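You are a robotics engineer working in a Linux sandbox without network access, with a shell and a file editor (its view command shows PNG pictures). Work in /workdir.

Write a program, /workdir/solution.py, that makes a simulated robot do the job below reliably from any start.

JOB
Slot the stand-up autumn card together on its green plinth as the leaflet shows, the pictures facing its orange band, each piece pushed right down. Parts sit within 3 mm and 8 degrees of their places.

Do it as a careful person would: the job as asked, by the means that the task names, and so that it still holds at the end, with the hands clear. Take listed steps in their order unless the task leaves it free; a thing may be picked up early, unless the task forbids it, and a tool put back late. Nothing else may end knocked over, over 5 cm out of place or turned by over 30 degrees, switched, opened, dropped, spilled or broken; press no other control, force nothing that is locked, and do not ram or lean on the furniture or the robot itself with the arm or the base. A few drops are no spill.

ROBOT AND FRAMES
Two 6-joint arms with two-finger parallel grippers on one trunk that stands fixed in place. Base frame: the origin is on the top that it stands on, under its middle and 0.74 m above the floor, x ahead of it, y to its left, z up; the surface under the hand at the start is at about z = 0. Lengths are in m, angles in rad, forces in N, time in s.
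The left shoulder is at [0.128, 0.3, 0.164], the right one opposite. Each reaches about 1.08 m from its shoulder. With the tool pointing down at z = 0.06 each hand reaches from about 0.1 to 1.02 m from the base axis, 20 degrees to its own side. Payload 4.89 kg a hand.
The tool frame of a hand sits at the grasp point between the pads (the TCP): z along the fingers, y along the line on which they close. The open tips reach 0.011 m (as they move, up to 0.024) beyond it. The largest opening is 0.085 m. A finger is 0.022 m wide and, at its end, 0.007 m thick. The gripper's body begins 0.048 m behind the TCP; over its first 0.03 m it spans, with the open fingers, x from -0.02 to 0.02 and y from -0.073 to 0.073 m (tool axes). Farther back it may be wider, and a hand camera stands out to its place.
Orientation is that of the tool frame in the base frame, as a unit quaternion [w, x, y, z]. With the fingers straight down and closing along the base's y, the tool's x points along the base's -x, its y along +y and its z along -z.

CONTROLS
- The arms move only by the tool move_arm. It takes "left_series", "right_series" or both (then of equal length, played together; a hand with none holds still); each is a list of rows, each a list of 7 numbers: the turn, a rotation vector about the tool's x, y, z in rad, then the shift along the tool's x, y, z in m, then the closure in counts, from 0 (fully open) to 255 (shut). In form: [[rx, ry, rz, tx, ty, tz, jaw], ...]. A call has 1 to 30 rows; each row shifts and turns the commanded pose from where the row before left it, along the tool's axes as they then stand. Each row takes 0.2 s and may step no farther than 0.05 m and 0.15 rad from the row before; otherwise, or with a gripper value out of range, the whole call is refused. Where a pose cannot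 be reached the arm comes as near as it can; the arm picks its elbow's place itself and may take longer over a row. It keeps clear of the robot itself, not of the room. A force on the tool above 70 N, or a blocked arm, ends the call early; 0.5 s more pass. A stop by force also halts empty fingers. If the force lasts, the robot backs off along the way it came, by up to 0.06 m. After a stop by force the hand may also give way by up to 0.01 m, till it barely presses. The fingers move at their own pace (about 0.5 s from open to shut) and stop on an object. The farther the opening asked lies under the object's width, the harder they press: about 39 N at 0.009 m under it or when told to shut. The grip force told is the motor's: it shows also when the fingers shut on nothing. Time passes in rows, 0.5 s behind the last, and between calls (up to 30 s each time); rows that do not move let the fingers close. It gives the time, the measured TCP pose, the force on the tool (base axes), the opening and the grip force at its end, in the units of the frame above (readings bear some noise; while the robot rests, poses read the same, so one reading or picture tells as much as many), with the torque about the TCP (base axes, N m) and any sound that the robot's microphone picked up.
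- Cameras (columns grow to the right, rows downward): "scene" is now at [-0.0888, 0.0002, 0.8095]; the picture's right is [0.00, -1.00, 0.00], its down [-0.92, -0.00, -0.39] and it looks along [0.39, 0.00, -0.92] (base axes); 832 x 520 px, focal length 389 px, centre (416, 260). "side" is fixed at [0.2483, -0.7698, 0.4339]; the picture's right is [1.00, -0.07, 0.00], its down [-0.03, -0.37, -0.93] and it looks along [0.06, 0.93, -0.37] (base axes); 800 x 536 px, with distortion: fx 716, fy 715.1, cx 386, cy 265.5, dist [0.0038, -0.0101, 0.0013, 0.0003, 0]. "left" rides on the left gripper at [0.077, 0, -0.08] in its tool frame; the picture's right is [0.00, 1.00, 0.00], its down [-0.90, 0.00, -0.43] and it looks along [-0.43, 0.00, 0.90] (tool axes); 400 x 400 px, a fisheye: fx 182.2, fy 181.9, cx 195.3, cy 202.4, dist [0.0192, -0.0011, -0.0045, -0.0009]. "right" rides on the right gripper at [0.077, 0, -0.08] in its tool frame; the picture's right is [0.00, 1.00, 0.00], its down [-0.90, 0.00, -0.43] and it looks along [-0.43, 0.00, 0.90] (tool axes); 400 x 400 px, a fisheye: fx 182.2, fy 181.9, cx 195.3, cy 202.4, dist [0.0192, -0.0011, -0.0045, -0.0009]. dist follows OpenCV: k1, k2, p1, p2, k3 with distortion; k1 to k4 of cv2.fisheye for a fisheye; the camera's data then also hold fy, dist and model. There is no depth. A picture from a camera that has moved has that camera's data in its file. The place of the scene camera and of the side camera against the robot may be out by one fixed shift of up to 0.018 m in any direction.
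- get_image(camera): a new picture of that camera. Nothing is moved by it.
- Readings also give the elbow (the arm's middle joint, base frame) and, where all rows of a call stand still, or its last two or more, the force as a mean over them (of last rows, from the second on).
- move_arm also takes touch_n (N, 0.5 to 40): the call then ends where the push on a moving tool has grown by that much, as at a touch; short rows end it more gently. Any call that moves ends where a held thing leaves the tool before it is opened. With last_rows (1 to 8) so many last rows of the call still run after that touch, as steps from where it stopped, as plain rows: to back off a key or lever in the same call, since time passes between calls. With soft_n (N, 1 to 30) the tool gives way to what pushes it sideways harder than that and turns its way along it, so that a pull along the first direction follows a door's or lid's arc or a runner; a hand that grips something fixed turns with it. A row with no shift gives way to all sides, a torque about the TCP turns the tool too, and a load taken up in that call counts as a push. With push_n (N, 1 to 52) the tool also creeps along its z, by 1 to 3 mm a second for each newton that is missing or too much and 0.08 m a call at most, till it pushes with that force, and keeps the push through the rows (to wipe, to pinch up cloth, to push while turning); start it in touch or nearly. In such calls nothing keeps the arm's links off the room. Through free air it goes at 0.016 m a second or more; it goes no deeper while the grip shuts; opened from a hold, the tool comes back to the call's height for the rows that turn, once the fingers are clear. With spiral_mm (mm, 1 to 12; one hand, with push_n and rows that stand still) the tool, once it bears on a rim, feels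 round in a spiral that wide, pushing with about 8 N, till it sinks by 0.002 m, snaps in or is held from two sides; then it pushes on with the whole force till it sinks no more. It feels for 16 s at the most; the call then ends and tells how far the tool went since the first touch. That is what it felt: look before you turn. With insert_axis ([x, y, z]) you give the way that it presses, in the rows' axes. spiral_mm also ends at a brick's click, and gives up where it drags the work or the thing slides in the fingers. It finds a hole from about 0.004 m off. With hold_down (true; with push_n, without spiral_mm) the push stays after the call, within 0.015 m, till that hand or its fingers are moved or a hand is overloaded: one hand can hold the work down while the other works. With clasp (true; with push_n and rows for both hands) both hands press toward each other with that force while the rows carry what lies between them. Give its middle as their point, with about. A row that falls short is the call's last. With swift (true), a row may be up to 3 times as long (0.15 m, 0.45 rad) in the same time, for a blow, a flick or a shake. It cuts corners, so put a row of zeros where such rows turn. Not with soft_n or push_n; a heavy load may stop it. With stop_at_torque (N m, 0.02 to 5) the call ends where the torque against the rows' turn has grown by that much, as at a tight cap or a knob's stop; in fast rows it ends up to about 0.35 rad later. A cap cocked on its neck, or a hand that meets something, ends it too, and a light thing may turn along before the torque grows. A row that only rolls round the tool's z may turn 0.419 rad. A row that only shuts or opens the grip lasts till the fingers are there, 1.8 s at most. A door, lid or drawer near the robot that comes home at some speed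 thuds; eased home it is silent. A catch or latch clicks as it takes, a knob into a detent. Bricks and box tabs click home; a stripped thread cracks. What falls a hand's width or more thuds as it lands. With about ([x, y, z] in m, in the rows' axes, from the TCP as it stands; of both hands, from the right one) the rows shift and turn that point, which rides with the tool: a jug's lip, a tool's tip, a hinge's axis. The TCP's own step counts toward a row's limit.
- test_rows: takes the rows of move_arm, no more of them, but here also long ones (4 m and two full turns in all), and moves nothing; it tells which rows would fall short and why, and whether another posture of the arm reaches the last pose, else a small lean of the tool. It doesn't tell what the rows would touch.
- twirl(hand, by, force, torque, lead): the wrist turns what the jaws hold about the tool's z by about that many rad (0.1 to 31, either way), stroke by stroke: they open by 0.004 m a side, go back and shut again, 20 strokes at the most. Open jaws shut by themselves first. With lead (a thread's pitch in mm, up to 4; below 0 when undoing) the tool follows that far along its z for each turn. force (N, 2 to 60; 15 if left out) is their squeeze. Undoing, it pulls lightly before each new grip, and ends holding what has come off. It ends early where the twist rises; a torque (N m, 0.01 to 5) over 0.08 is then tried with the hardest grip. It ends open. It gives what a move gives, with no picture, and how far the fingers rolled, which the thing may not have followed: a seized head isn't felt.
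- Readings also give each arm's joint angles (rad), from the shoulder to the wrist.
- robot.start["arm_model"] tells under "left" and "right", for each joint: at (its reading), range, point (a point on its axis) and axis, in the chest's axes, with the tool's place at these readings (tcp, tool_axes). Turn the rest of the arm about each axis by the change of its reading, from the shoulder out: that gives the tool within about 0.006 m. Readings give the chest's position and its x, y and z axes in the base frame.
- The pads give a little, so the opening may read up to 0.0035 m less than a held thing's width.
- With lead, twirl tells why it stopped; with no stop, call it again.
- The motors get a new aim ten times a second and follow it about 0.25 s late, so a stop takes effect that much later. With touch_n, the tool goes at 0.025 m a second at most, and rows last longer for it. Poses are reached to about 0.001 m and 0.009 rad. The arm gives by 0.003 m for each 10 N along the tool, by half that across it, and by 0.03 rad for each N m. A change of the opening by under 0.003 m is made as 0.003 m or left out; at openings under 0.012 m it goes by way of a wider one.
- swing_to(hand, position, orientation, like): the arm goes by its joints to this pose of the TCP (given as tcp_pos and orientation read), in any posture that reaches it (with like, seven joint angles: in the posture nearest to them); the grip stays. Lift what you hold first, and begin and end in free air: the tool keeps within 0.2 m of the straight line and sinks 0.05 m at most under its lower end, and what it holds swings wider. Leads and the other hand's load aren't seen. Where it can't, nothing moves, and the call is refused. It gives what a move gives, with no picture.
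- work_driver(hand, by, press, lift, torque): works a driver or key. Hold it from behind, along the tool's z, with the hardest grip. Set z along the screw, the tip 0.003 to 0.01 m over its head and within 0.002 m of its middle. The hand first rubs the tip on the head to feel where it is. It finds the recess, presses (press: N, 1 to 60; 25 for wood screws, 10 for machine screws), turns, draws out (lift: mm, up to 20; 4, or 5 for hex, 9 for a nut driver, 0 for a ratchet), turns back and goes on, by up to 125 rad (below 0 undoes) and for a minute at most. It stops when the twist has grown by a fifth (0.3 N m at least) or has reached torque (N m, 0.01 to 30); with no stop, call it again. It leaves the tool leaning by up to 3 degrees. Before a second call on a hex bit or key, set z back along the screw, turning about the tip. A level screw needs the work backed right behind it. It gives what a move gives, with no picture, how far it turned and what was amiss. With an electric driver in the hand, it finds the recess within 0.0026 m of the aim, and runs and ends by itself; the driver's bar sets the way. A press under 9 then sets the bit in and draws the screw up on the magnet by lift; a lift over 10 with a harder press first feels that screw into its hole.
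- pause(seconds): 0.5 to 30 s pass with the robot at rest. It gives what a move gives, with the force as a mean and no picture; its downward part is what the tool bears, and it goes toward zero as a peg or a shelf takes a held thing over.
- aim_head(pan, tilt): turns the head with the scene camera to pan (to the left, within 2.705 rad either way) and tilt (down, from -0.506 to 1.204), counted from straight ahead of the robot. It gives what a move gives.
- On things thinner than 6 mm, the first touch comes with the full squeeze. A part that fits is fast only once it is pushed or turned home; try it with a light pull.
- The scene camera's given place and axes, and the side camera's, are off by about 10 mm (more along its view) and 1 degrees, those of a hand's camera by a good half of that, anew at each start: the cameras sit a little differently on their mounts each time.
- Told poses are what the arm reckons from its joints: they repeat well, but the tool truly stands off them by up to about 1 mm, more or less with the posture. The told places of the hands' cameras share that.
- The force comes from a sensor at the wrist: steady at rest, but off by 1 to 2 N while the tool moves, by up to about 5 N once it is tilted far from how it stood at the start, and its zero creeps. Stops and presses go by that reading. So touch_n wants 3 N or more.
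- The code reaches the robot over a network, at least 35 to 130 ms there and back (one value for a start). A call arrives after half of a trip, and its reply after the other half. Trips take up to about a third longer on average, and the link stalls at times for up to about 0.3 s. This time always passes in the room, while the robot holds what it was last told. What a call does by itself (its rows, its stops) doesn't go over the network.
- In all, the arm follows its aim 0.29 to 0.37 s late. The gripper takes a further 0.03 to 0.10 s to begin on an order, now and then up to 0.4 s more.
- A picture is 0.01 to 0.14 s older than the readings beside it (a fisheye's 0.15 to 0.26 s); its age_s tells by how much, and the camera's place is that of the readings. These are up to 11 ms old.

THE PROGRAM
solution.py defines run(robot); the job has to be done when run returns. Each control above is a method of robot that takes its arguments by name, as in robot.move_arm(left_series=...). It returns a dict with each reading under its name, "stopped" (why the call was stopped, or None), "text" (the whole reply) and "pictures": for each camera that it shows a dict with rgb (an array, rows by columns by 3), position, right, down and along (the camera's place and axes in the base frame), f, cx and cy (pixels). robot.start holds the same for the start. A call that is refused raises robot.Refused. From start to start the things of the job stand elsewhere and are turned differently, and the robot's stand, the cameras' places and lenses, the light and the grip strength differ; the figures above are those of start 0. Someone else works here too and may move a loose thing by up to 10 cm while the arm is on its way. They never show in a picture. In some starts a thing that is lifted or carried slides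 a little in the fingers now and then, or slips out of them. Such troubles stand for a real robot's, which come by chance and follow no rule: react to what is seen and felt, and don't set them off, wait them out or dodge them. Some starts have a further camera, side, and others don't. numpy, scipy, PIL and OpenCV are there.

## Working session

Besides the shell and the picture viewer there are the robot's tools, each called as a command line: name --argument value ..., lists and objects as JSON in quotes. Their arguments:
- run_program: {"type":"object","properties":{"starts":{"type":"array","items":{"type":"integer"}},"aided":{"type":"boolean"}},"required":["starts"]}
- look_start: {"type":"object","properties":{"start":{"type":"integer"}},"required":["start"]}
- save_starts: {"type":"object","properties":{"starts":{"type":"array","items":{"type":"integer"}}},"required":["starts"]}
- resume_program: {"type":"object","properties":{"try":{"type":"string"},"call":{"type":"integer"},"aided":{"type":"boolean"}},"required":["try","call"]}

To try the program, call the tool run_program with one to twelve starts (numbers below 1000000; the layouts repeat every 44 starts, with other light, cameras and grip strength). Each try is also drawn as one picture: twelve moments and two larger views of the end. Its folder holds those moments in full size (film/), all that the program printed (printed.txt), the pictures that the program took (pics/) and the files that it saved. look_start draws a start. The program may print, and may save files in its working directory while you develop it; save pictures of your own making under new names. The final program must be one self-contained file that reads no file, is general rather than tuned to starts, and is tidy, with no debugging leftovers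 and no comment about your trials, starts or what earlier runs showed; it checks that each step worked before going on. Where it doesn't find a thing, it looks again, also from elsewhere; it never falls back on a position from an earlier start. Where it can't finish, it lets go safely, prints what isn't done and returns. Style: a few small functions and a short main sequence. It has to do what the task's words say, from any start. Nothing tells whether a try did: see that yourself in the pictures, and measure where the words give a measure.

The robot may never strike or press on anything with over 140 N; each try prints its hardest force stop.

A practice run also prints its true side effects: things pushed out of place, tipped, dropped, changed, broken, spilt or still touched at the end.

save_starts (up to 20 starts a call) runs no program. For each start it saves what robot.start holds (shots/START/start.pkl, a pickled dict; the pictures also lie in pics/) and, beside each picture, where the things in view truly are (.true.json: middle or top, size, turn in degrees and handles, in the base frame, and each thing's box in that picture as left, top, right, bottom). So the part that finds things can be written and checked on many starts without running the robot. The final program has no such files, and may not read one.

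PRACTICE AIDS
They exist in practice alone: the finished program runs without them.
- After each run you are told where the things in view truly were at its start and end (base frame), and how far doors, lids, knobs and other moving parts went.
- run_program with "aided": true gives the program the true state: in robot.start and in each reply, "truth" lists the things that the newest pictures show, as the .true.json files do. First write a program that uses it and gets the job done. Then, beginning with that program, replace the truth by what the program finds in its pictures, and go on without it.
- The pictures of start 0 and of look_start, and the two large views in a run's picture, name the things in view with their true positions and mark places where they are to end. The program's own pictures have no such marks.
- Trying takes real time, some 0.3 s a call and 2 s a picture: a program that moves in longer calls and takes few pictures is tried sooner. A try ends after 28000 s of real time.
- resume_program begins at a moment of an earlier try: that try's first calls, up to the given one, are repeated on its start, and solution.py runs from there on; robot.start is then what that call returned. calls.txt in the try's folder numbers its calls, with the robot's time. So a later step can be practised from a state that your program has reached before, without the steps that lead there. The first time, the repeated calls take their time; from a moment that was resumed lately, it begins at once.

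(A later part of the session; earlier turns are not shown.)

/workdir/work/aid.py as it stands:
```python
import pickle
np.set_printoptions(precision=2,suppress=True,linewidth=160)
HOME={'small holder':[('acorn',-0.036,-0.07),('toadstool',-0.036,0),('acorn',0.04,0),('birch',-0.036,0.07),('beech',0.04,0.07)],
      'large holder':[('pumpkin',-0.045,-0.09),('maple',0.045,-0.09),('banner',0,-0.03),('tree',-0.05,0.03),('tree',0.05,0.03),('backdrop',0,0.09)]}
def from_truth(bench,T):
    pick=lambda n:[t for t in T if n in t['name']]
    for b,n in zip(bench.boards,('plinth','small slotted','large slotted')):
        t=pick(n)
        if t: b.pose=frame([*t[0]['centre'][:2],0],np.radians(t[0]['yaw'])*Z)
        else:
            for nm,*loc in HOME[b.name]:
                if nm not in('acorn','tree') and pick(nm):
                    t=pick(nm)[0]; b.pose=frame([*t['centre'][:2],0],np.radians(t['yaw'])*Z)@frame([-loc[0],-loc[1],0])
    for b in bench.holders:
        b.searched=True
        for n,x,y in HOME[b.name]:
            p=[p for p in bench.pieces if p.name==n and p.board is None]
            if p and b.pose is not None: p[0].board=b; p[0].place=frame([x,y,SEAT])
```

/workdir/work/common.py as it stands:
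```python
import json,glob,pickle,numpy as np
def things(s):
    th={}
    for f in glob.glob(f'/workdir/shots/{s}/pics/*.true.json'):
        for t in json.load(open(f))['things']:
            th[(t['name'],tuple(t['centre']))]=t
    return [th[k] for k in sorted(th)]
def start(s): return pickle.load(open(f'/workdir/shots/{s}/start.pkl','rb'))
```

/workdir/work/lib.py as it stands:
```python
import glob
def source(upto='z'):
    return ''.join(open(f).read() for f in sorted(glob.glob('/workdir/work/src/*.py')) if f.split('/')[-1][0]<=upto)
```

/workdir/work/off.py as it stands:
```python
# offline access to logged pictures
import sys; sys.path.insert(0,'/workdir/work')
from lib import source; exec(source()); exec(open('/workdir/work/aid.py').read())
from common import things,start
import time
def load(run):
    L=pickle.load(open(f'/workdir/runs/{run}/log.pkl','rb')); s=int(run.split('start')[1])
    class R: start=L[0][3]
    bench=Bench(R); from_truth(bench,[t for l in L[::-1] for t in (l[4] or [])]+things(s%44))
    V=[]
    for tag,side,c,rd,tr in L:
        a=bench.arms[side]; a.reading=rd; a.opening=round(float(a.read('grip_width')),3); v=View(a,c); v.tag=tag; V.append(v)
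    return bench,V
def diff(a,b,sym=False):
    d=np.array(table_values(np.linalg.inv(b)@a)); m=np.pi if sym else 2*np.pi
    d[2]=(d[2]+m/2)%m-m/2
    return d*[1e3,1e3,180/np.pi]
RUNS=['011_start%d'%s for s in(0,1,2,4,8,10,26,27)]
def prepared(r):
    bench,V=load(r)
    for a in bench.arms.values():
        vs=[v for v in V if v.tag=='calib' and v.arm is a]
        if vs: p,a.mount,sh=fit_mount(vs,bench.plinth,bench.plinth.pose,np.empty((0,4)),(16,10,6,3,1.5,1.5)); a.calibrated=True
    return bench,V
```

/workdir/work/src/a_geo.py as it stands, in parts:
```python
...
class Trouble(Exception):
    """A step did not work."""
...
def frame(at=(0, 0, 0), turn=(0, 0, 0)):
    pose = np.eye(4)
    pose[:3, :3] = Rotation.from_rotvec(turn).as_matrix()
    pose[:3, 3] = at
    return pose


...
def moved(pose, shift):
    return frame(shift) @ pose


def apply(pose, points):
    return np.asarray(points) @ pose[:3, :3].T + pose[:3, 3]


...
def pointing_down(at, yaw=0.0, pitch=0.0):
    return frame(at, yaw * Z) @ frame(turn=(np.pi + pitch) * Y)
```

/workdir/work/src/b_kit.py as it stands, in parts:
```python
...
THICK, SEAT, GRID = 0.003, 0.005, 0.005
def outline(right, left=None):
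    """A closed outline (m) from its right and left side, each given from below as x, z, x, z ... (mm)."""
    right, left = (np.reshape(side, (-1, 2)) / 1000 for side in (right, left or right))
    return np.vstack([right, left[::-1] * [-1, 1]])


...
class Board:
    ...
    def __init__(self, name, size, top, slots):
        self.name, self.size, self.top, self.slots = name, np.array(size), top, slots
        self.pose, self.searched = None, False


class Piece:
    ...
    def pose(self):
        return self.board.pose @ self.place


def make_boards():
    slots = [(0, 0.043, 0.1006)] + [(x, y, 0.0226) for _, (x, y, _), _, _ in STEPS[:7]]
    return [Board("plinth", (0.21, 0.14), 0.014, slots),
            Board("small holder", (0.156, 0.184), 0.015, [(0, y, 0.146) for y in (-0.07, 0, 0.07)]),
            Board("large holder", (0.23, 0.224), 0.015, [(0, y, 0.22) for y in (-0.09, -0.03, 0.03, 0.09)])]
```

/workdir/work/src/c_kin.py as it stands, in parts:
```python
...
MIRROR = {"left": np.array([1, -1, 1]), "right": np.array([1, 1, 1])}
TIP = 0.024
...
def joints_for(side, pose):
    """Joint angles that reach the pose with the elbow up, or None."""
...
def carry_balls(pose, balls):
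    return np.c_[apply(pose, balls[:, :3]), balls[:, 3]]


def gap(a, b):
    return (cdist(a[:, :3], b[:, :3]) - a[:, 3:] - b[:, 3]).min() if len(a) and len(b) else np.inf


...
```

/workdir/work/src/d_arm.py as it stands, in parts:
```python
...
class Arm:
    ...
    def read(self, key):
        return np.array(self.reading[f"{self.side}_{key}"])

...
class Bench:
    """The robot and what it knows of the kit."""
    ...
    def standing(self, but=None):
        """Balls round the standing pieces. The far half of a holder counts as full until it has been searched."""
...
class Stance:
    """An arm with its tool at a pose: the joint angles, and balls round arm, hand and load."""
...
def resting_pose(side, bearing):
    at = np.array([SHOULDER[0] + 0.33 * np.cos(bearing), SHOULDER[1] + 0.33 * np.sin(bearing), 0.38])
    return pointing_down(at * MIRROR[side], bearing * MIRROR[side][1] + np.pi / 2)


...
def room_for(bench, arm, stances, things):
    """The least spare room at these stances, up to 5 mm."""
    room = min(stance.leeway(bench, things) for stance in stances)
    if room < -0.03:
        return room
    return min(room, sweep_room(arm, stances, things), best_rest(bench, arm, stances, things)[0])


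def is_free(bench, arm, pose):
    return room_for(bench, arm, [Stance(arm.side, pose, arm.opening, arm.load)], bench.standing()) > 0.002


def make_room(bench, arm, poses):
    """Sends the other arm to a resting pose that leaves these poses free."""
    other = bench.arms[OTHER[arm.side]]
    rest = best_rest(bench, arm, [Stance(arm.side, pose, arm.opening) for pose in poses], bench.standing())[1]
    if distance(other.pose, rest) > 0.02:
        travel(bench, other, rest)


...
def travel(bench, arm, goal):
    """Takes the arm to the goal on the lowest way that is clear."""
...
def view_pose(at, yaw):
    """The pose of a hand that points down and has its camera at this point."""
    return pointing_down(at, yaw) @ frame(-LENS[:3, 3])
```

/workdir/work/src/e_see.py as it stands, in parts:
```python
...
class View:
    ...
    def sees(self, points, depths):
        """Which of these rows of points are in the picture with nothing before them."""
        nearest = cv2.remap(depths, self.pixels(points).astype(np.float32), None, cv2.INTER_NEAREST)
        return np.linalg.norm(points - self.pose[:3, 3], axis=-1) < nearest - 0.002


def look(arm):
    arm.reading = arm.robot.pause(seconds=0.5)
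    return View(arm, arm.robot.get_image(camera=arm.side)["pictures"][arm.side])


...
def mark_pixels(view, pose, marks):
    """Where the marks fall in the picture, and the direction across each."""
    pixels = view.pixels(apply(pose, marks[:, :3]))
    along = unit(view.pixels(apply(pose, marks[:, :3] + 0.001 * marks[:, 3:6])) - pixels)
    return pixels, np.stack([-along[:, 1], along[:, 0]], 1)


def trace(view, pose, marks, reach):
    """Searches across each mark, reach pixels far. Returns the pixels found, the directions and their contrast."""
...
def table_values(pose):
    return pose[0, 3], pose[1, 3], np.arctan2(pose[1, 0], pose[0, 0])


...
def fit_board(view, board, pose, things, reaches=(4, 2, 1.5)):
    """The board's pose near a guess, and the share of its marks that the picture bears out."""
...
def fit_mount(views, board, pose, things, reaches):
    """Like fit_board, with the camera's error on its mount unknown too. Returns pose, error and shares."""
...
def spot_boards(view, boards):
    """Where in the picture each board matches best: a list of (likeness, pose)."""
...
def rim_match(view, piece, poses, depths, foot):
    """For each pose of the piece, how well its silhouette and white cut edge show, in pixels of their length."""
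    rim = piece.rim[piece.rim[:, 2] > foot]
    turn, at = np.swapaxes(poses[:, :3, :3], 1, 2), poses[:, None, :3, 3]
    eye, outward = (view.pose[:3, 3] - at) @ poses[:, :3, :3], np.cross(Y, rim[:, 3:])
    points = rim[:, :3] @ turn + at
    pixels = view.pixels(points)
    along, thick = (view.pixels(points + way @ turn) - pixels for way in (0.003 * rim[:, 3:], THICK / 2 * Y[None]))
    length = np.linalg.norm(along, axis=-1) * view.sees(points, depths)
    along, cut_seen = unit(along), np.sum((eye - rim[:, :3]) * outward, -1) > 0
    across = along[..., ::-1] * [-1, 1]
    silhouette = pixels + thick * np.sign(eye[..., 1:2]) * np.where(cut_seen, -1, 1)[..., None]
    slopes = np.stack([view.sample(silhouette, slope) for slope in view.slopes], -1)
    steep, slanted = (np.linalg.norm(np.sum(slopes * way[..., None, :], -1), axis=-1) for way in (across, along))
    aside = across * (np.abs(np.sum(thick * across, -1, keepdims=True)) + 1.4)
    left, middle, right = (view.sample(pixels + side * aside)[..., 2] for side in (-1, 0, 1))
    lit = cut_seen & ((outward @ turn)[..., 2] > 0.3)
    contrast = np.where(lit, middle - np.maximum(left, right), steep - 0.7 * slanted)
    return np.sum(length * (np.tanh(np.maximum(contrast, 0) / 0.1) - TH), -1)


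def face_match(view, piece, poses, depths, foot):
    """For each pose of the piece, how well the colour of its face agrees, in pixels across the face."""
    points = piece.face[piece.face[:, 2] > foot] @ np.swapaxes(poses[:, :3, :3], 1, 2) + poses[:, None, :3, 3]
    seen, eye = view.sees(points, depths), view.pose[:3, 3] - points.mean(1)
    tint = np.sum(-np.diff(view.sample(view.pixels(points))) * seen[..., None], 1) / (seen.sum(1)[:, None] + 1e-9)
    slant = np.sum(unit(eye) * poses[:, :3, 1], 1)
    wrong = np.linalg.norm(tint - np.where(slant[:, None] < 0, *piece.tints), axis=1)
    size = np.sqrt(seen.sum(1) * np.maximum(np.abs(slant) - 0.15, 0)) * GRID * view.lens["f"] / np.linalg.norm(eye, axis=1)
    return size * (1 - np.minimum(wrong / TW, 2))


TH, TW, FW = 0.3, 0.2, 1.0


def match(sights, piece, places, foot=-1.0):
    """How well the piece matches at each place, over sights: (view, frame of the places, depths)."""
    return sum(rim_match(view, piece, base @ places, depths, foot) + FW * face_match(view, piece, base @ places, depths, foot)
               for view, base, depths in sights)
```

View /workdir/work/a.png

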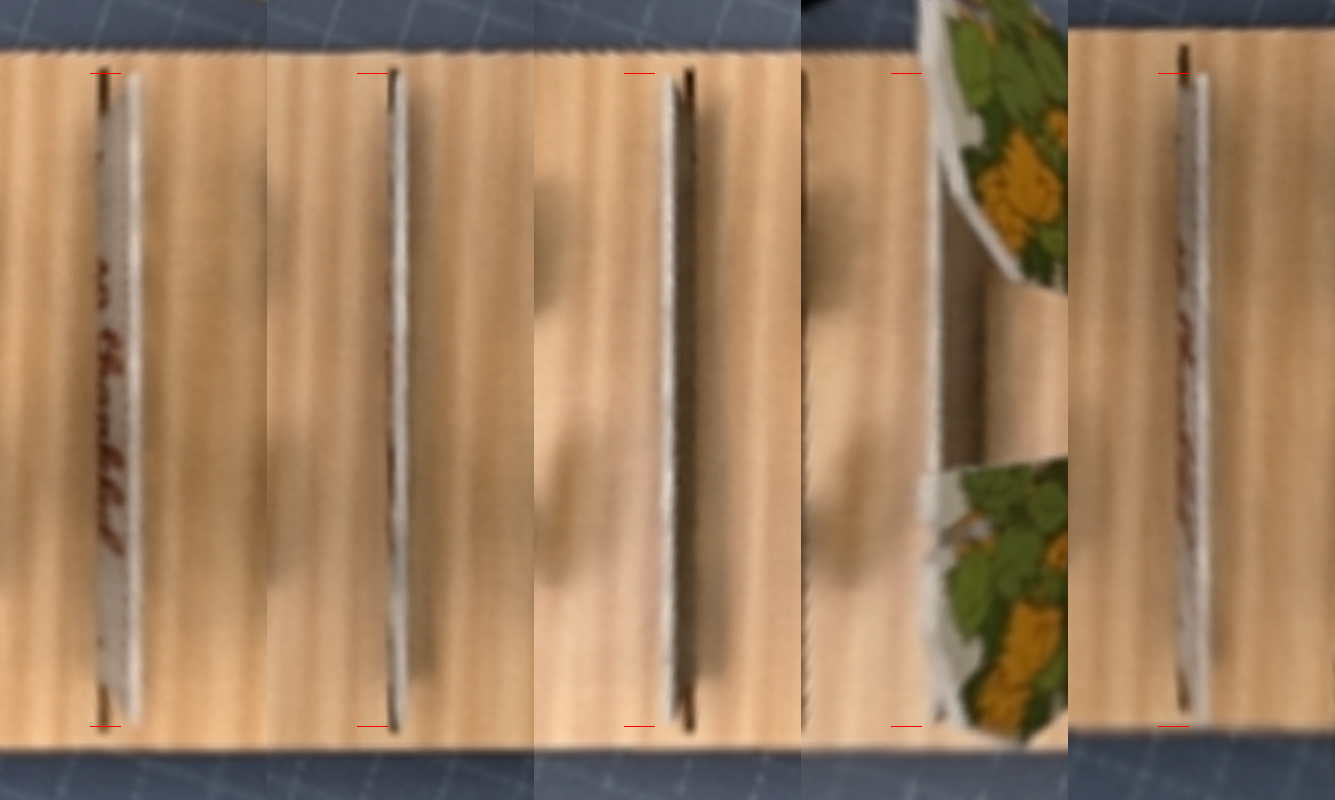

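```bash
cd /workdir/work; python - <<'E'
s=open('src/e_see.py').read()
s=s.replace("length = np.linalg.norm(along, axis=-1) * view.sees(points, depths)","length = np.minimum(np.linalg.norm(along, axis=-1), 1.5) * view.sees(points, depths)")
s=s.replace('''TH, TW, FW = 0.3, 0.2, 1.0


''','').replace("- TH)","- 0.3)").replace("wrong / TW","wrong / 0.2")
s=s.replace("return size * (1 - np.minimum(wrong / 0.2, 2))","return size * (0.6 - np.minimum(wrong * 3, 1.2))")
s=s.replace('''    return sum(rim_match(view, piece, base @ places, depths, foot) + FW * face_match(view, piece, base @ places, depths, foot)
               for view, base, depths in sights)''','''    return np.mean([sum(kind(view, piece, base @ places, depths, foot) for kind in (rim_match, face_match))
                    for view, base, depths in sights], 0)''')
s=s.replace('''"""For each pose of the piece, how well its silhouette and white cut edge show, in pixels of their length."""''','''"""For each pose of the piece, how much of its silhouette and white cut edge shows."""''')
s=s.replace('''how well the colour of its face agrees, in pixels across the face."""''','''how well the colour of its face agrees."""''')
open('src/e_see.py','w').write(s)
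E
cat > src/f_find.py <<'E'


# ---------------------------------------------------------------- finding the kit

SURVEY = (("right", -0.2), ("right", 0.0), ("left", 0.25), ("left", 0.55), ("left", 0.75), ("right", -0.45))


def visit(bench, arm, pose):
    make_room(bench, arm, [pose])
    travel(bench, arm, pose)
    return look(arm)


def first_free(bench, arm, poses):
    return next((pose for pose in poses if is_free(bench, arm, pose)), None)


def overlap(a, pose_a, b, pose_b):
    """Whether two boards at these poses would share ground."""
    boxes = [(tuple(pose[:2, 3]), tuple(board.size - 0.03), np.degrees(table_values(pose)[2]))
             for board, pose in ((a, pose_a), (b, pose_b))]
    return cv2.rotatedRectangleIntersection(*boxes)[0] != cv2.INTERSECT_NONE


def sightings(view, boards):
    """Where the view shows each board, as (merit, board, pose)."""
    for board, (score, pose) in zip(boards, spot_boards(view, boards)):
        pose, _, (share,) = fit_mount([view], board, pose, np.empty((0, 4)), (4, 2, 1.5))
        yield score * share, board, pose


def find_boards(bench):
    """Looks over the table from above till the plinth and both holders are found."""
    seen = []
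    for count, (side, y) in enumerate(SURVEY, 1):
        seen += sightings(visit(bench, bench.arms[side], view_pose([0.25, y, 0.34], 0)), bench.boards)
        found = {}
        for merit, board, pose in sorted(seen, key=lambda sighting: -sighting[0]):
            if merit > 0.3 and board not in found and not any(overlap(board, pose, *other) for other in found.items()):
                found[board] = pose
        for board in bench.boards:
            board.pose = found.get(board)
        if count >= 3 and len(found) == len(bench.boards):
            corners = [apply(board.pose, board.corners) for board in bench.boards]
            bench.far_side = max(bench.far_side, np.vstack(corners)[:, 0].max() + 0.01)
            return
    raise Trouble("the plinth and its two holders were not all found")


def calibrate(bench, arm):
    """Finds how the camera sits on the hand, from views of the plinth with the hand turned."""
    plinth = bench.plinth
    poses = [view_pose(plinth.pose[:3, 3] + 0.23 * Z, yaw) for yaw in np.arange(12) * np.pi / 6]
    poses = sorted((pose for pose in poses if is_free(bench, arm, pose)), key=lambda pose: joints_for(arm.side, pose)[5])
    if len(poses) < 4:
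        return
    shifts = np.array([[0, 0, 0], [0, 0.07, 0], [0.05, 0, -0.03], [0, -0.07, 0], [0, 0, 0]])
    poses = [first_free(bench, arm, [poses[round(k)] @ frame(shift * way) for way in (1, [1, -1, 1], 0)])
             for k, shift in zip(np.linspace(0, len(poses) - 1, 5), shifts)]
    make_room(bench, arm, poses)
    views = [visit(bench, arm, pose) for pose in poses]
    pose, error, shares = fit_mount(views, plinth, plinth.pose, bench.standing(), (16, 10, 6, 3, 1.5, 1.5))
    if min(shares) < 0.7:
        raise Trouble(f"the {arm.side} camera's views of the plinth do not agree")
    plinth.pose, arm.mount, arm.calibrated = pose, arm.mount @ error, True


def views_round(bench, board, offsets, height=0.24):
    """Views of a board from before, above and behind it."""
    views, yaw = [], table_values(board.pose)[2]
    arms = sorted((arm for arm in bench.arms.values() if arm.calibrated),
                  key=lambda arm: board.pose[1, 3] * MIRROR[arm.side][1])
    for offset in offsets:
        poses = [view_pose(apply(board.pose, [0, offset, z]), yaw + k * np.pi / 4)
                 for z in (height, height + 0.04) for k in (0, 4, 1, 3, 5, 7, 2, 6)]
        for arm in arms:
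            pose = first_free(bench, arm, poses)
            if pose is not None:
                views.append(visit(bench, arm, pose))
                break
    return views


def board_in(bench, view, board, reaches=(4, 2, 1.5)):
    """Updates the board's pose from the view and returns it."""
    pose, share = fit_board(view, board, board.pose, bench.standing(), reaches)
    if share < 0.5:
        raise Trouble(f"the {board.name} is not where it was")
    board.pose = pose
    return pose


def groove_places(holder, piece, turn):
    foot = piece.outline[piece.outline[:, 1] < 0.009, 0]
    return np.array([frame(turn=turn * Z) @ frame((x, y, SEAT)) for _, y, length in holder.slots
                     for x in np.arange(-length / 2 - foot.min() - 0.002, length / 2 - foot.max() + 0.003, 0.002)])


def locate(bench, piece, views, reach=0.006):
    """Where near its place the views (view, pose of its board) show the piece: match, shift along its foot, lean."""
    sights = [(view, base, view.depths([bench.standing(but=piece)])) for view, base in views]
    steps = list(itertools.product(np.arange(-reach, reach + 1e-4, 0.0005), np.linspace(-0.05, 0.05, 9)))
    scores = match(sights, piece, np.array([piece.place @ frame(x * X, lean * X) for x, lean in steps]), piece.sunk)
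    weights = np.exp(2 * (scores - scores.max()))
    return scores.max(), *(weights @ steps / weights.sum())


def sort_out(bench, views):
    """Gives each missing piece the best free place in the grooves, from the views of each holder."""
    missing, finds = [piece for piece in bench.pieces if piece.board is None], []
    for holder in views:
        sights = [(view, base, view.depths([bench.standing()])) for view, base in views[holder]]
        facings = []
        for turn in (0,) if holder.searched else (0, np.pi):
            places = {piece: groove_places(holder, piece, turn) for piece in missing}
            scores = {piece: match(sights, piece, places[piece], 0.011) for piece in missing if len(places[piece])}
            facings.append((sum(score.max() for score in scores.values()), turn, places, scores))
        _, turn, places, scores = max(facings, key=lambda facing: facing[0])
        finds += [(score, piece, holder, place) for piece in scores for score, place in zip(scores[piece], places[piece])]
    for holder in views:
        holder.searched = True
    for score, piece, holder, place in sorted(finds, key=lambda find: -find[0]):
        if piece.board is None and score > 5 and gap(carry_balls(holder.pose @ place, piece.balls), bench.standing()) > 0:
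            piece.board, piece.place = holder, place
    for piece in missing:
        if piece.board:
            piece.place = piece.place @ frame(locate(bench, piece, views[piece.board])[1] * X)
E
python - <<'E'
s=open('/workdir/work/src/b_kit.py').read()
s=s.replace('''        self.pose, self.searched = None, False
''','''        self.pose, self.searched = None, False
        self.corners = np.array([(x * size[0] / 2, y * size[1] / 2, 0) for x in (-1, 1) for y in (-1, 1)])
''')
s=s.replace('''        return self.board.pose @ self.place
''','''        return self.board.pose @ self.place

    @property
    def sunk(self):
        """Up to what height the board hides it."""
        return self.board.top - self.place[2, 3] + 0.001
''')
open('/workdir/work/src/b_kit.py','w').write(s)
E
cat > t8.py <<'E'
import off; from off import *
for r in RUNS:
    bench,V=prepared(r); t0=time.time()
    for p in bench.pieces: p.board=None
    for h in bench.holders: h.searched=False
    views={h:[(v,fit_board(v,h,h.pose,np.empty((0,4)),(12,6,3,1.5))[0]) for v in V if v.tag==h.name and v.arm.calibrated] for h in bench.holders}
    print(r,[[round(fit_board(v,h,b,np.empty((0,4)),(1.5,))[1],2) for v,b in views[h]] for h in views])
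    sort_out(bench,views); t0=time.time()-t0
    def err(p):
        return min((abs(x-p.place[0,3])+abs(y-p.place[1,3])+(p.place[0,0]<0),p.place[0,3]-x) for n,x,y in HOME[p.board.name] if n==p.name)
    print('  %.1fs'%t0,*['%s:%s'%(p.name[:3],'%+.1f(%.0f,%.1f)'%(err(p)[1]*1e3,*np.array(locate(bench,p,views[p.board]))[[0,2]]*[1,57.3]) if p.board and err(p)[0]<0.01 else 'WRONG') for p in bench.pieces])
    out=[]
    for v in V:
        ps=[p for p in bench.pieces if p.name==v.tag]
        if ps and v.arm.calibrated:
            p=min(ps,key=lambda p:np.linalg.norm(p.pose[:2,3]-v.tool[:2,3]))
            b,sh=fit_board(v,p.board,p.board.pose,bench.standing())
            s,x,l=locate(bench,p,[(v,b)]); out.append('%s:%+.1f(%.0f,%.1f)%.2f'%(p.name[:3],(err(p)[1]+x)*1e3,s,l*57.3,sh))
    print('  single',*out)
E
python t8.py
```

```text
011_start0 [[np.float64(0.87), np.float64(0.84), np.float64(0.79), np.float64(0.86)], [np.float64(0.72), np.float64(0.58), np.float64(0.56), np.float64(0.62)]]
  9.7s aco:-0.5(17,0.6) aco:-0.4(13,0.9) pum:+0.3(26,-0.3) toa:-0.1(30,0.5) bir:-0.4(47,0.0) map:-0.3(46,-0.0) bee:+0.4(45,0.0) bac:-0.9(93,0.0) tre:-0.2(66,-1.5) tre:+0.0(59,-2.1) ban:-1.2(66,-0.0)
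  single toa:+1.0(31,0.7)0.86 bee:+0.6(37,0.3)0.86 pum:-2.0(19,0.0)0.93 bac:+0.1(143,0.0)0.91 tre:+0.5(74,-1.5)0.82 tre:-1.1(76,-1.4)0.88 ban:-1.5(81,-0.3)0.93
011_start1 [[np.float64(0.78), np.float64(0.79), np.float64(0.81), np.float64(0.85)], [np.float64(0.63), np.float64(0.55), np.float64(0.6), np.float64(0.58)]]
  9.5s aco:-0.1(18,0.7) aco:+0.1(14,0.6) pum:+0.7(25,0.8) toa:+0.6(30,0.7) bir:+0.1(48,0.0) map:+0.3(43,0.7) bee:+1.0(39,-0.0) bac:-0.5(113,0.0) tre:+0.2(73,-1.4) tre:-0.0(65,-1.4) ban:-0.6(67,0.3)
  single toa:+0.4(28,-0.3)0.82 bee:+1.0(35,-0.0)0.88 pum:-0.2(27,-0.3)0.83 bac:-0.7(138,0.0)0.89 tre:+4.1(62,-2.1)0.71 tre:+1.1(68,-1.4)0.90 ban:-0.7(68,0.4)0.81
011_start2 [[np.float64(0.81), np.float64(0.8), np.float64(0.8), np.float64(0.78)], [np.float64(0.56), np.float64(0.46), np.float64(0.61), np.float64(0.5)]]
  8.7s aco:+0.3(18,0.7) aco:+0.1(15,0.8) pum:+0.5(20,0.5) toa:+0.4(28,0.5) bir:+0.4(45,0.0) map:+0.6(39,-0.0) bee:+1.0(36,-0.0) bac:+0.5(111,-0.0) tre:+0.8(59,-2.1) tre:+0.4(43,-2.3) ban:-1.6(63,0.5)
  single toa:+0.8(26,-0.3)0.74 bee:-1.1(36,0.0)0.86 bac:+0.6(143,-0.0)0.84 tre:+3.2(53,-2.9)0.84 tre:-0.3(71,-1.4)0.75 ban:-2.8(74,1.1)0.69
011_start4 [[np.float64(0.89), np.float64(0.74), np.float64(0.79), np.float64(0.85)], [np.float64(0.72), np.float64(0.59), np.float64(0.66), np.float64(0.56)]]
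  9.1s aco:-0.6(16,0.6) aco:-0.5(16,1.3) pum:+0.4(27,-0.1) toa:+0.1(30,0.5) bir:+0.0(47,0.0) map:+0.3(42,-0.0) bee:+0.5(41,0.0) bac:-0.2(94,-0.7) tre:-0.4(65,-2.1) tre:+0.1(59,-2.1) ban:-0.1(66,-0.1)
  single toa:+0.1(29,-0.5)0.87 bee:+0.6(41,0.1)0.92 pum:-0.1(24,-0.2)0.88 bac:+0.2(147,-0.7)0.94 tre:-0.2(74,-1.4)0.80 tre:-1.3(80,-1.4)0.96 ban:-4.6(81,-0.3)0.93
011_start8 [[np.float64(0.88), np.float64(0.86), np.float64(0.79), np.float64(0.93)], [np.float64(0.54), np.float64(0.49), np.float64(0.68), np.float64(0.58)]]
  9.2s aco:-0.0(15,0.6) aco:-0.2(14,0.4) pum:+0.6(25,0.5) toa:+0.3(31,-0.1) bir:+0.1(41,0.0) map:+0.3(34,-0.0) bee:+0.5(44,0.0) bac:+0.4(100,0.0) tre:+0.4(67,-1.4) tre:+0.5(63,-2.1) ban:-0.0(63,0.5)
  single toa:+1.2(24,-1.3)0.88 bee:+1.1(38,0.1)0.90 pum:-0.4(25,-0.3)0.85 bac:+0.7(140,-0.0)0.74 tre:+1.5(65,-0.8)0.72 tre:-0.6(75,-1.4)0.68 ban:-0.7(65,0.7)0.69
011_start10 [[np.float64(0.89), np.float64(0.83), np.float64(0.8), np.float64(0.84)], [np.float64(0.63), np.float64(0.54), np.float64(0.54), np.float64(0.51)]]
  8.0s aco:-0.4(17,0.2) aco:-0.2(13,0.4) pum:+0.3(27,0.4) toa:-0.0(28,0.4) bir:-0.5(41,-0.0) map:+0.5(38,0.1) bee:+0.5(43,-0.0) bac:+0.6(108,-0.7) tre:+0.0(72,-2.1) tre:+0.6(66,-2.1) ban:-0.1(68,0.1)
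  single toa:+0.0(33,0.8)1.00 bee:-0.1(36,-0.2)0.95 bac:+0.5(130,-0.7)0.96 tre:+2.5(70,-2.1)0.89 tre:-0.7(75,-1.4)0.87 ban:-4.1(83,0.1)0.99
011_start26 [[np.float64(0.81), np.float64(0.8), np.float64(0.77), np.float64(0.8)], [np.float64(0.59), np.float64(0.49), np.float64(0.54), np.float64(0.5)]]
  8.8s aco:+1.1(15,-0.3) aco:-0.4(14,0.6) pum:+0.7(16,-0.2) toa:+0.5(25,0.3) bir:+0.4(38,0.7) map:+0.1(32,-0.0) bee:+1.0(39,0.7) bac:-0.6(92,0.7) tre:+0.4(54,-1.4) tre:+0.5(53,-1.4) ban:-0.5(64,0.6)
  single toa:-0.9(24,-0.4)0.81 bee:+0.4(32,0.0)0.86 pum:-1.3(12,1.1)0.69 bac:+0.9(135,0.0)0.83 tre:+2.3(66,-2.1)0.78 tre:-0.2(63,-1.4)0.79 ban:-3.4(72,0.8)0.92
011_start27 [[np.float64(0.76), np.float64(0.7), np.float64(0.72), np.float64(0.71)], [np.float64(0.65), np.float64(0.53), np.float64(0.59), np.float64(0.58)]]
  9.0s aco:-0.9(13,0.7) aco:+0.4(11,0.2) pum:+0.3(22,0.0) toa:-0.5(25,-0.1) bir:-0.5(42,0.2) map:+0.1(36,-0.0) bee:+0.0(41,0.0) bac:-1.2(109,-0.4) tre:+0.5(61,-2.1) tre:-0.1(69,-2.1) ban:-3.8(63,-0.2)
  single toa:+1.6(27,0.7)0.78 bee:-0.1(34,-0.0)0.66 pum:+0.2(21,1.3)0.69 bac:+0.3(146,-0.7)0.84 tre:+1.4(72,-2.1)0.67 tre:+0.5(71,-2.1)0.74 ban:-3.3(76,-0.8)0.81
```

```bash
cd /workdir/work; cat > t7.py <<'E'
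import off; from off import *
for r in RUNS[3::2]:
    bench,V=prepared(r); h=bench.holders[1]; pc=bench.pieces[-1]; row=[]; print(r)
    for v in V:
        if v.tag not in(h.name,'banner') or not v.arm.calibrated: continue
        base=fit_board(v,h,h.pose,bench.standing())[0]
        xs=np.arange(-0.006,0.0061,0.001); P=np.tile(pc.place,(len(xs),1,1)); P[:,0,3]=xs; d=v.depths([bench.standing(pc)])
        o=[]
        for k in(rim_match,face_match):
            s=k(v,pc,base@P,d,0.011); o.append(' '.join('%4.1f'%a for a in s.max()-s))
        print(v.tag[:5],o[0],'|',o[1])
E
python t7.py
```

```text
011_start4
large  9.3  7.9  6.0  5.9  5.9  3.0  0.0  1.3  4.0  3.5  3.8  6.2  6.7 |  0.3  0.1  0.1  0.2  0.3  0.2  0.0  0.0  0.1  0.3  0.2  0.0  0.1
large  8.5  6.7  3.2  2.6  1.3  0.0  0.7  2.4  5.9  6.7  8.7  9.2  7.9 |  0.0  0.0  0.0  0.0  0.0  0.0  0.0  0.0  0.0  0.0  0.0  0.0  0.0
large  1.5  1.7  4.8  6.3  6.9  5.5  7.2  8.5  7.1  4.3  0.5  0.0  0.7 |  0.2  0.2  0.1  0.0  0.0  0.1  0.1  0.0  0.0  0.0  0.1  0.1  0.0
large  0.0  0.1  0.1  0.0  0.1  0.1  0.0  0.1  0.1  0.0  0.1  0.1  0.0 |  0.3  0.4  0.0  0.2  0.4  0.3  0.4  0.0  0.2  0.4  0.3  0.4  0.0
banne  0.5  0.4  0.0  0.9  3.3  3.6  4.1  4.9  6.2  6.3  7.5  7.9  8.1 |  0.0  0.0  0.1  0.1  0.1  0.1  0.2  0.2  0.2  0.2  0.2  0.2  0.2
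011_start10
large  9.6  9.4  8.2  6.5  4.2  1.1  0.0  0.6  3.1  5.1  6.2  8.5 10.7 |  0.1  0.1  0.0  0.0  0.1  0.3  0.2  0.1  0.1  0.1  0.2  0.1  0.0
large  6.9  2.4  3.1  1.0  0.0  1.2  0.6  0.4  2.7  2.4  2.1  5.8  5.0 |  0.0  0.0  0.0  0.0  0.0  0.0  0.0  0.0  0.0  0.0  0.0  0.0  0.0
large  2.4  1.4  1.9  3.1  4.6  1.2  2.0  2.9  3.9  5.8  2.6  1.2  0.0 |  0.1  0.1  0.1  0.0  0.1  0.0  0.0  0.1  0.1  0.1  0.1  0.1  0.2
large  0.0  0.0  1.4  0.0  0.0  1.4  0.0  0.0  0.9  0.0  0.0  0.9  0.0 |  0.0  0.0  0.1  0.3  0.4  0.0  0.0  0.2  0.3  0.4  0.0  0.1  0.2
banne  3.1  1.1  0.0  2.1  3.5  3.8  5.5  6.5  5.3  5.7  6.3  7.7  8.3 |  0.0  0.0  0.1  0.1  0.1  0.1  0.1  0.2  0.2  0.3  0.2  0.3  0.3
011_start27
large  2.9  3.4  3.6  2.9  1.8  1.2  0.0  1.3  2.9  1.2  1.0  1.7  1.0 |  0.1  0.0  0.0  0.0  0.1  0.1  0.1  0.0  0.0  0.0  0.1  0.0  0.0
large  5.2  4.0  2.3  2.6  0.4  0.0  0.5  0.4  2.7  3.9  5.9  7.6  8.4 |  0.0  0.0  0.0  0.0  0.0  0.0  0.0  0.0  0.0  0.0  0.0  0.0  0.0
large  0.9  0.9  5.9  7.0  8.4  7.8  8.2  8.2  8.6  5.4  1.0  0.0  1.2 |  0.1  0.0  0.0  0.0  0.0  0.1  0.1  0.0  0.1  0.1  0.2  0.2  0.1
large  0.4  0.4  0.0  0.4  0.4  0.0  0.4  0.4  0.0  0.4  0.4  0.0  1.3 |  0.2  0.2  0.2  0.0  0.1  0.2  0.2  0.2  0.0  0.1  0.2  0.2  0.2
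banne  1.0  1.0  0.5  0.0  0.3  0.1  0.9  3.0  2.6  3.1  4.4  4.5  6.9 |  0.0  0.0  0.1  0.1  0.1  0.2  0.2  0.2  0.2  0.2  0.2  0.3  0.3
```

```bash
cd /workdir/work; cat > t7.py <<'E'
import off; from off import *
for r in RUNS:
    bench,V=prepared(r); h=bench.holders[1]; pc=bench.pieces[-1]; row=[]; o=[]; tot=0
    xs=np.arange(-0.006,0.0061,0.0005); P=np.tile(pc.place,(len(xs),1,1)); P[:,0,3]=xs
    def est(s): w=np.exp(2*(s-s.max())); return 1e3*w@xs/w.sum()
    for v in V:
        if v.tag not in(h.name,'banner') or not v.arm.calibrated: continue
        base=fit_board(v,h,h.pose,bench.standing())[0]
        d=v.depths([bench.standing(pc)])
        s=rim_match(v,pc,base@P,d,0.029); tot=tot+s*(v.tag!='banner')/4
        # ends by trace
        m=np.array([(e*0.098,0,0.03,*(e*Y*sg),FALL) for e in(-1,1) for sg in (1,)])
        px,ac,c=trace(v,base@pc.place,m,5); p0,_=mark_pixels(v,base@pc.place,m); p1,_=mark_pixels(v,base@pc.place@frame(0.001*X),m)
        o.append('%s %+.1f [%+.1f %+.1f]'%(v.tag[:1],est(s),*(np.sum((px-p0)*ac,1)/np.sum((p1-p0)*ac,1))))
    print(r,*o,'all %+.1f'%est(tot))
E
python t7.py
```

```text
011_start0 l -0.4 [-6.8 +6.8] l -2.1 [-6.4 +7.1] l -0.3 [-6.4 +7.0] l -0.4 [-8.4 +7.1] b -1.3 [-0.2 +1.0] all -0.8
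011_start1 l -0.0 [-6.8 +7.6] l -1.7 [-6.9 -0.2] l -0.1 [-6.8 +7.0] l +0.5 [-6.2 +6.8] b -0.8 [+0.1 +1.2] all -0.5
011_start2 l +1.9 [-7.4 +6.7] l -2.4 [+0.8 +5.9] l -0.5 [-6.1 +6.7] l -0.6 [-5.8 +6.5] b -1.1 [+1.0 +0.1] all -0.5
011_start4 l +0.1 [-6.4 +6.7] l -0.8 [-6.9 +6.5] l -0.9 [-7.0 +7.3] l -0.0 [+1.8 +7.0] b -0.5 [+0.2 +0.8] all -0.5
011_start8 l -0.1 [-5.7 -0.1] l -1.0 [-5.6 -0.2] l -0.8 [-5.7 +6.0] l -0.4 [+4.7 -8.4] b -0.9 [-0.1 +1.1] all -0.6
011_start10 l +0.1 [-7.0 +6.9] l -0.8 [-0.6 +6.3] l -1.0 [-7.1 +6.7] l -0.2 [+2.4 +6.4] b +0.7 [-0.1 +1.2] all -0.4
011_start26 l +0.2 [-7.2 +6.9] l -0.7 [-6.6 +6.8] l -0.5 [-6.6 +6.7] l +0.3 [+8.3 +7.3] b -1.4 [+0.3 +1.2] all -0.3
011_start27 l +0.3 [-7.5 +7.1] l -2.9 [-7.0 +7.0] l -0.8 [-6.5 +7.2] l -0.1 [+1.6 +6.7] b +1.0 [+3.7 +1.3] all -0.8
```

```bash
cd /workdir/work; python - <<'E'
s=open('src/f_find.py').read()
a=s.index('def locate'); b=s.index('def sort_out')
s=s[:a]+'''def sights_of(bench, views, but=None):
    return [(view, base, view.depths([bench.standing(but)])) for view, base in views]


def locate(bench, piece, views, reach=0.006):
    """How far from its place the views (view, pose of its board) show the piece: shift along its foot, and lean."""
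    steps = list(itertools.product(np.arange(-reach, reach + 1e-4, 0.0005), np.linspace(-0.05, 0.05, 9)))
    places = np.array([piece.place @ frame(x * X, lean * X) for x, lean in steps])
    foot = piece.height - 0.001 if piece.name == "banner" else piece.sunk
    scores = np.mean([rim_match(view, piece, base @ places, depths, foot)
                      for view, base, depths in sights_of(bench, views, piece)], 0)
    return np.average(steps, 0, np.exp(2 * (scores - scores.max())))


'''+s[b:]
s=s.replace("sights = [(view, base, view.depths([bench.standing()])) for view, base in views[holder]]\n        facings = []","sights, facings = sights_of(bench, views[holder]), []")
s=s.replace("views[piece.board])[1] * X","views[piece.board])[0] * X")
s=s.replace('''        _, turn, places, scores = max(facings, key=lambda facing: facing[0])
''','''        _, holder.facing, places, scores = max(facings, key=lambda facing: facing[0])
''').replace("for turn in (0,) if holder.searched","for turn in (holder.facing,) if holder.searched")
s+='''

def search_holders(bench):
    """Finds the missing pieces that stand in the holders."""
    views = {}
    for holder in bench.holders:
        views[holder] = [(view, board_in(bench, view, holder, (12, 6, 3, 1.5)))
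                         for view in views_round(bench, holder, (-0.13, -0.05, 0.05, 0.13))]
    sort_out(bench, views)
'''
s=s.replace("if share < 0.5:","if share < 0.35:")
open('src/f_find.py','w').write(s)
s=open('src/b_kit.py').read()
s=s.replace("self.pose, self.searched = None, False","self.pose, self.searched, self.facing = None, False, 0.0")
open('src/b_kit.py','w').write(s)
E
cat > src/g_plan.py <<'E'


# ---------------------------------------------------------------- planning

LEANS = (0, 0.15, -0.15, 0.3, -0.3, 0.45, -0.45, 0.6, -0.6)


def depth_of(piece):
    """How far below its top the fingertips take a piece."""
    return min(0.022, 0.47 * piece.height)


def best_grip(bench, piece, ends, enough=0.005):
    """The most upright way to hold the piece at all these poses: spare room, arm, and tool pose on the piece."""
    things, best = bench.standing(but=piece), (-np.inf, None, None)
    arms = sorted(bench.arms.values(), key=lambda arm: ends[0][1, 3] * MIRROR[arm.side][1])
    for lean, arm, flip in itertools.product(LEANS, arms, (0, np.pi)):
        grip = pointing_down((piece.height - depth_of(piece)) * Z, flip, lean) @ frame(-TIP * Z)
        stances = [Stance(arm.side, moved(end @ grip, rise * Z)) for end in ends for rise in (0, 0.07, 0.14)]
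        room = room_for(bench, arm, stances, things) - 0.001 * abs(lean)
        if room > best[0]:
            best = (room, arm, grip)
        if room >= enough - 0.001 * abs(lean):
            break
    return best
E
cat > t9.py <<'E'
import off; from off import *
def world(s):
    class R: start=start(s)
    b=Bench(R); from_truth(b,things(s))
    for a in b.arms.values():
        p=resting_pose(a.side,0.2); a.reading=dict(a.reading); a.reading[a.side+'_tcp_pos']=p[:3,3]; a.reading[a.side+'_orientation']=Rotation.from_matrix(p[:3,:3]).as_quat()[[3,0,1,2]]
    b.far_side=max(0.38,np.vstack([apply(x.pose,x.corners) for x in b.boards])[:,0].max()+0.01)
    return b
if __name__=='__main__':
  for s in range(44):
    b=world(s); o=[]; t0=time.time()
    for p in b.pieces:
        room,arm,g=best_grip(b,p,[p.pose,b.plinth.pose@p.goal])
        o.append(arm.side[0]+'%d'%round(abs(np.arcsin(g[0,2]))/0.15)+('' if room>0.004 else '(%.0f)'%(room*1e3)))
        p.board,p.place=b.plinth,p.goal
    print(s,np.array(table_values(b.plinth.pose)),*o,'%.1fs'%(time.time()-t0),flush=True)
E
python t9.py
```

```text
0 [ 0.21  0.01 -0.38] l1(-3) l2 l2 r0 r0 l0 r0 l0 l0 l0 l0 0.6s
1 [0.23 0.35 1.62] l0 l4 l0 l2 l0 l1 l3 l4(3) l2(-3) l3(-10) l4(-21) 0.9s
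2 [ 0.33 -0.05 -3.  ] r1 r0 l2 r0 r0 l0 r0 l0 l0 l0 r0 0.8s
3 [ 0.22 -0.03 -0.68] r0 r0 l2 r0 r0 l0 r0 l0 l0 l0 l0 0.6s
4 [ 0.18  0.04 -0.17] l1(-3) r0 l2 r0 r0 l0 r0 l0 l0 l0 l0 0.7s
5 [ 0.4  -0.04  1.87] r0 r0 l1 r0 r0 l0 r0 l0 l0 l0 l0 0.6s
6 [0.31 0.06 0.72] r0 r0 l3 r0 r0 l0 r0 l0 l0 l0 l0 0.6s
7 [ 0.24 -0.04  2.95] r1 r0 l1 r0 r0 l0 r0 l0 l0 l0 l0 0.5s
8 [0.34 0.48 0.05] l1 l0 l0 l0 l0 l0 l0 l0 l0 l0 l0 0.2s
9 [ 0.23 -0.03  2.86] r1 r0 l0 r0 r0 l0 r0 l0 l0 l0 l0 0.4s
10 [0.23 0.01 3.12] l0 r2 l4(1) r0 r0 l1 r0 l0 l0 l0 l1 1.2s
11 [ 0.22 -0.11  3.12] r1 r0 r0 r0 r0 l0 r0 l0 l0 l0 l0 0.7s
12 [ 0.28 -0.04  0.23] r1 r0 r2 r0 r0 l0 r0 l0 l0 l0 l1 1.0s
13 [ 0.21 -0.01 -2.91] r0 r0 l0 r0 r0 l0 r0 l0 l0 l0 l0 0.5s
14 [0.3  0.03 0.38] r0 r1 l2 r0 r0 l0 r0 l0 l0 l0 l0 0.7s
15 [ 0.29 -0.08 -0.54] r0 r0 l0 r0 r0 l0 r0 l0 l0 l0 l0 0.5s
16 [0.23 0.06 0.02] r0 r0 l4(1) r0 r0 l0 r0 l0 l0 l0 l1(4) 1.0s
17 [ 0.29 -0.01  0.44] r0 r0 l3 r0 r0 l0 r0 l0 l0 l0 l0 0.7s
18 [0.33 0.47 2.78] l0 l0 l0 l0 l0 l0 l0 l0 l0 l1 l1 0.3s
19 [ 0.19 -0.07  2.79] r1 r1 l0 r0 r0 l0 r0 l0 l0 l0 l0 0.7s
20 [ 0.36 -0.03  2.69] r0 r0 l0 r0 r0 l0 r0 l0 l0 l0 l0 0.5s
21 [ 0.34 -0.05 -2.04] l1 r2 l2 r0 r0 l0 r0 l0 l0 l0 l0 0.7s
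22 [ 0.26 -0.09  2.72] r0 r0 l0 r0 r0 l0 r0 l0 l0 l0 l0 0.6s
23 [ 0.34 -0.07 -1.87] r2 r3 r1 r0 r0 l0 r0 l0 l0 l0 l0 0.9s
24 [ 0.26 -0.04  0.73] r0 r0 l1 r0 r0 l0 r0 l0 l0 l0 l0 0.6s
25 [ 0.21 -0.01 -3.07] r0 r0 l1 r0 r0 l0 r0 l0 l0 l0 l0 0.5s
26 [ 0.19 -0.05 -1.08] r0(-18) r1 r1 r0 r0 l0 r0 l0 l0 l0 l0 0.8s
27 [ 0.15 -0.09  1.59] r1 r0 r3 r0 r0 l0 r0 l0 l0 l1 l0 0.7s
28 [ 0.33 -0.04  2.36] r0 r0 l0 r0 r0 l0 r0 l0 l0 l0 l0 0.5s
29 [ 0.34 -0.06 -2.95] r1 r0 l4(1) r0 r0 l0 r0 l0 l0 l0 l1 0.9s
30 [0.28 0.08 2.6 ] r0 r0 l3(-2) r0 r0 l0 r0 l0 l0 l0 l1 0.7s
31 [ 0.34 -0.05 -2.23] r1 r0 l1 r0 r0 l0 r0 l0 l0 l0 l0 0.5s
32 [ 0.3  -0.09 -3.04] r1 r0 r0 r0 r0 l0 r0 l0 l0 l0 l0 0.7s
33 [ 0.34 -0.05 -0.44] r1 r0 r1 r0 r0 l0 r0 l0 l0 l0 l1 1.0s
34 [ 0.24 -0.05  2.36] l1 r2 r2 r0 r0 l0 r0 l0 l0 l0 l0 0.8s
35 [ 0.26 -0.05 -0.52] r1 r0 l0 r0 r0 l0 r0 l0 l0 l0 l0 0.6s
36 [ 0.33 -0.06  0.28] r2 r2 l0 r0 r0 l0 r0 l0 l0 l0 l0 0.7s
37 [ 0.29  0.01 -0.49] r0 r0 l1 r0 r0 l3 r0 l0 l0 l0 l0 0.8s
38 [0.26 0.08 2.72] r0 r0 l3 r0 r0 l0 r0 l0 l0 l0 l0 0.5s
39 [ 0.32 -0.05  2.88] r0 r0 l1 r0 r0 l0 r0 l0 l0 l0 l0 0.6s
40 [ 0.34 -0.02 -0.09] r0 r0 l3(3) r0 r0 l0 r0 l0 l0 l0 l0 0.7s
41 [ 0.27 -0.04 -0.87] r0 r0 l2 r0 r0 l0 r0 l0 l0 l0 l0 0.6s
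42 [ 0.24 -0.04 -1.17] r0 r0 l2 r0 r0 l0 r0 l0 l0 l0 l0 0.6s
43 [ 0.2  -0.07  0.02] r1 r0 l0 r0 r0 l0 r0 l0 l0 l0 l0 0.5s
```

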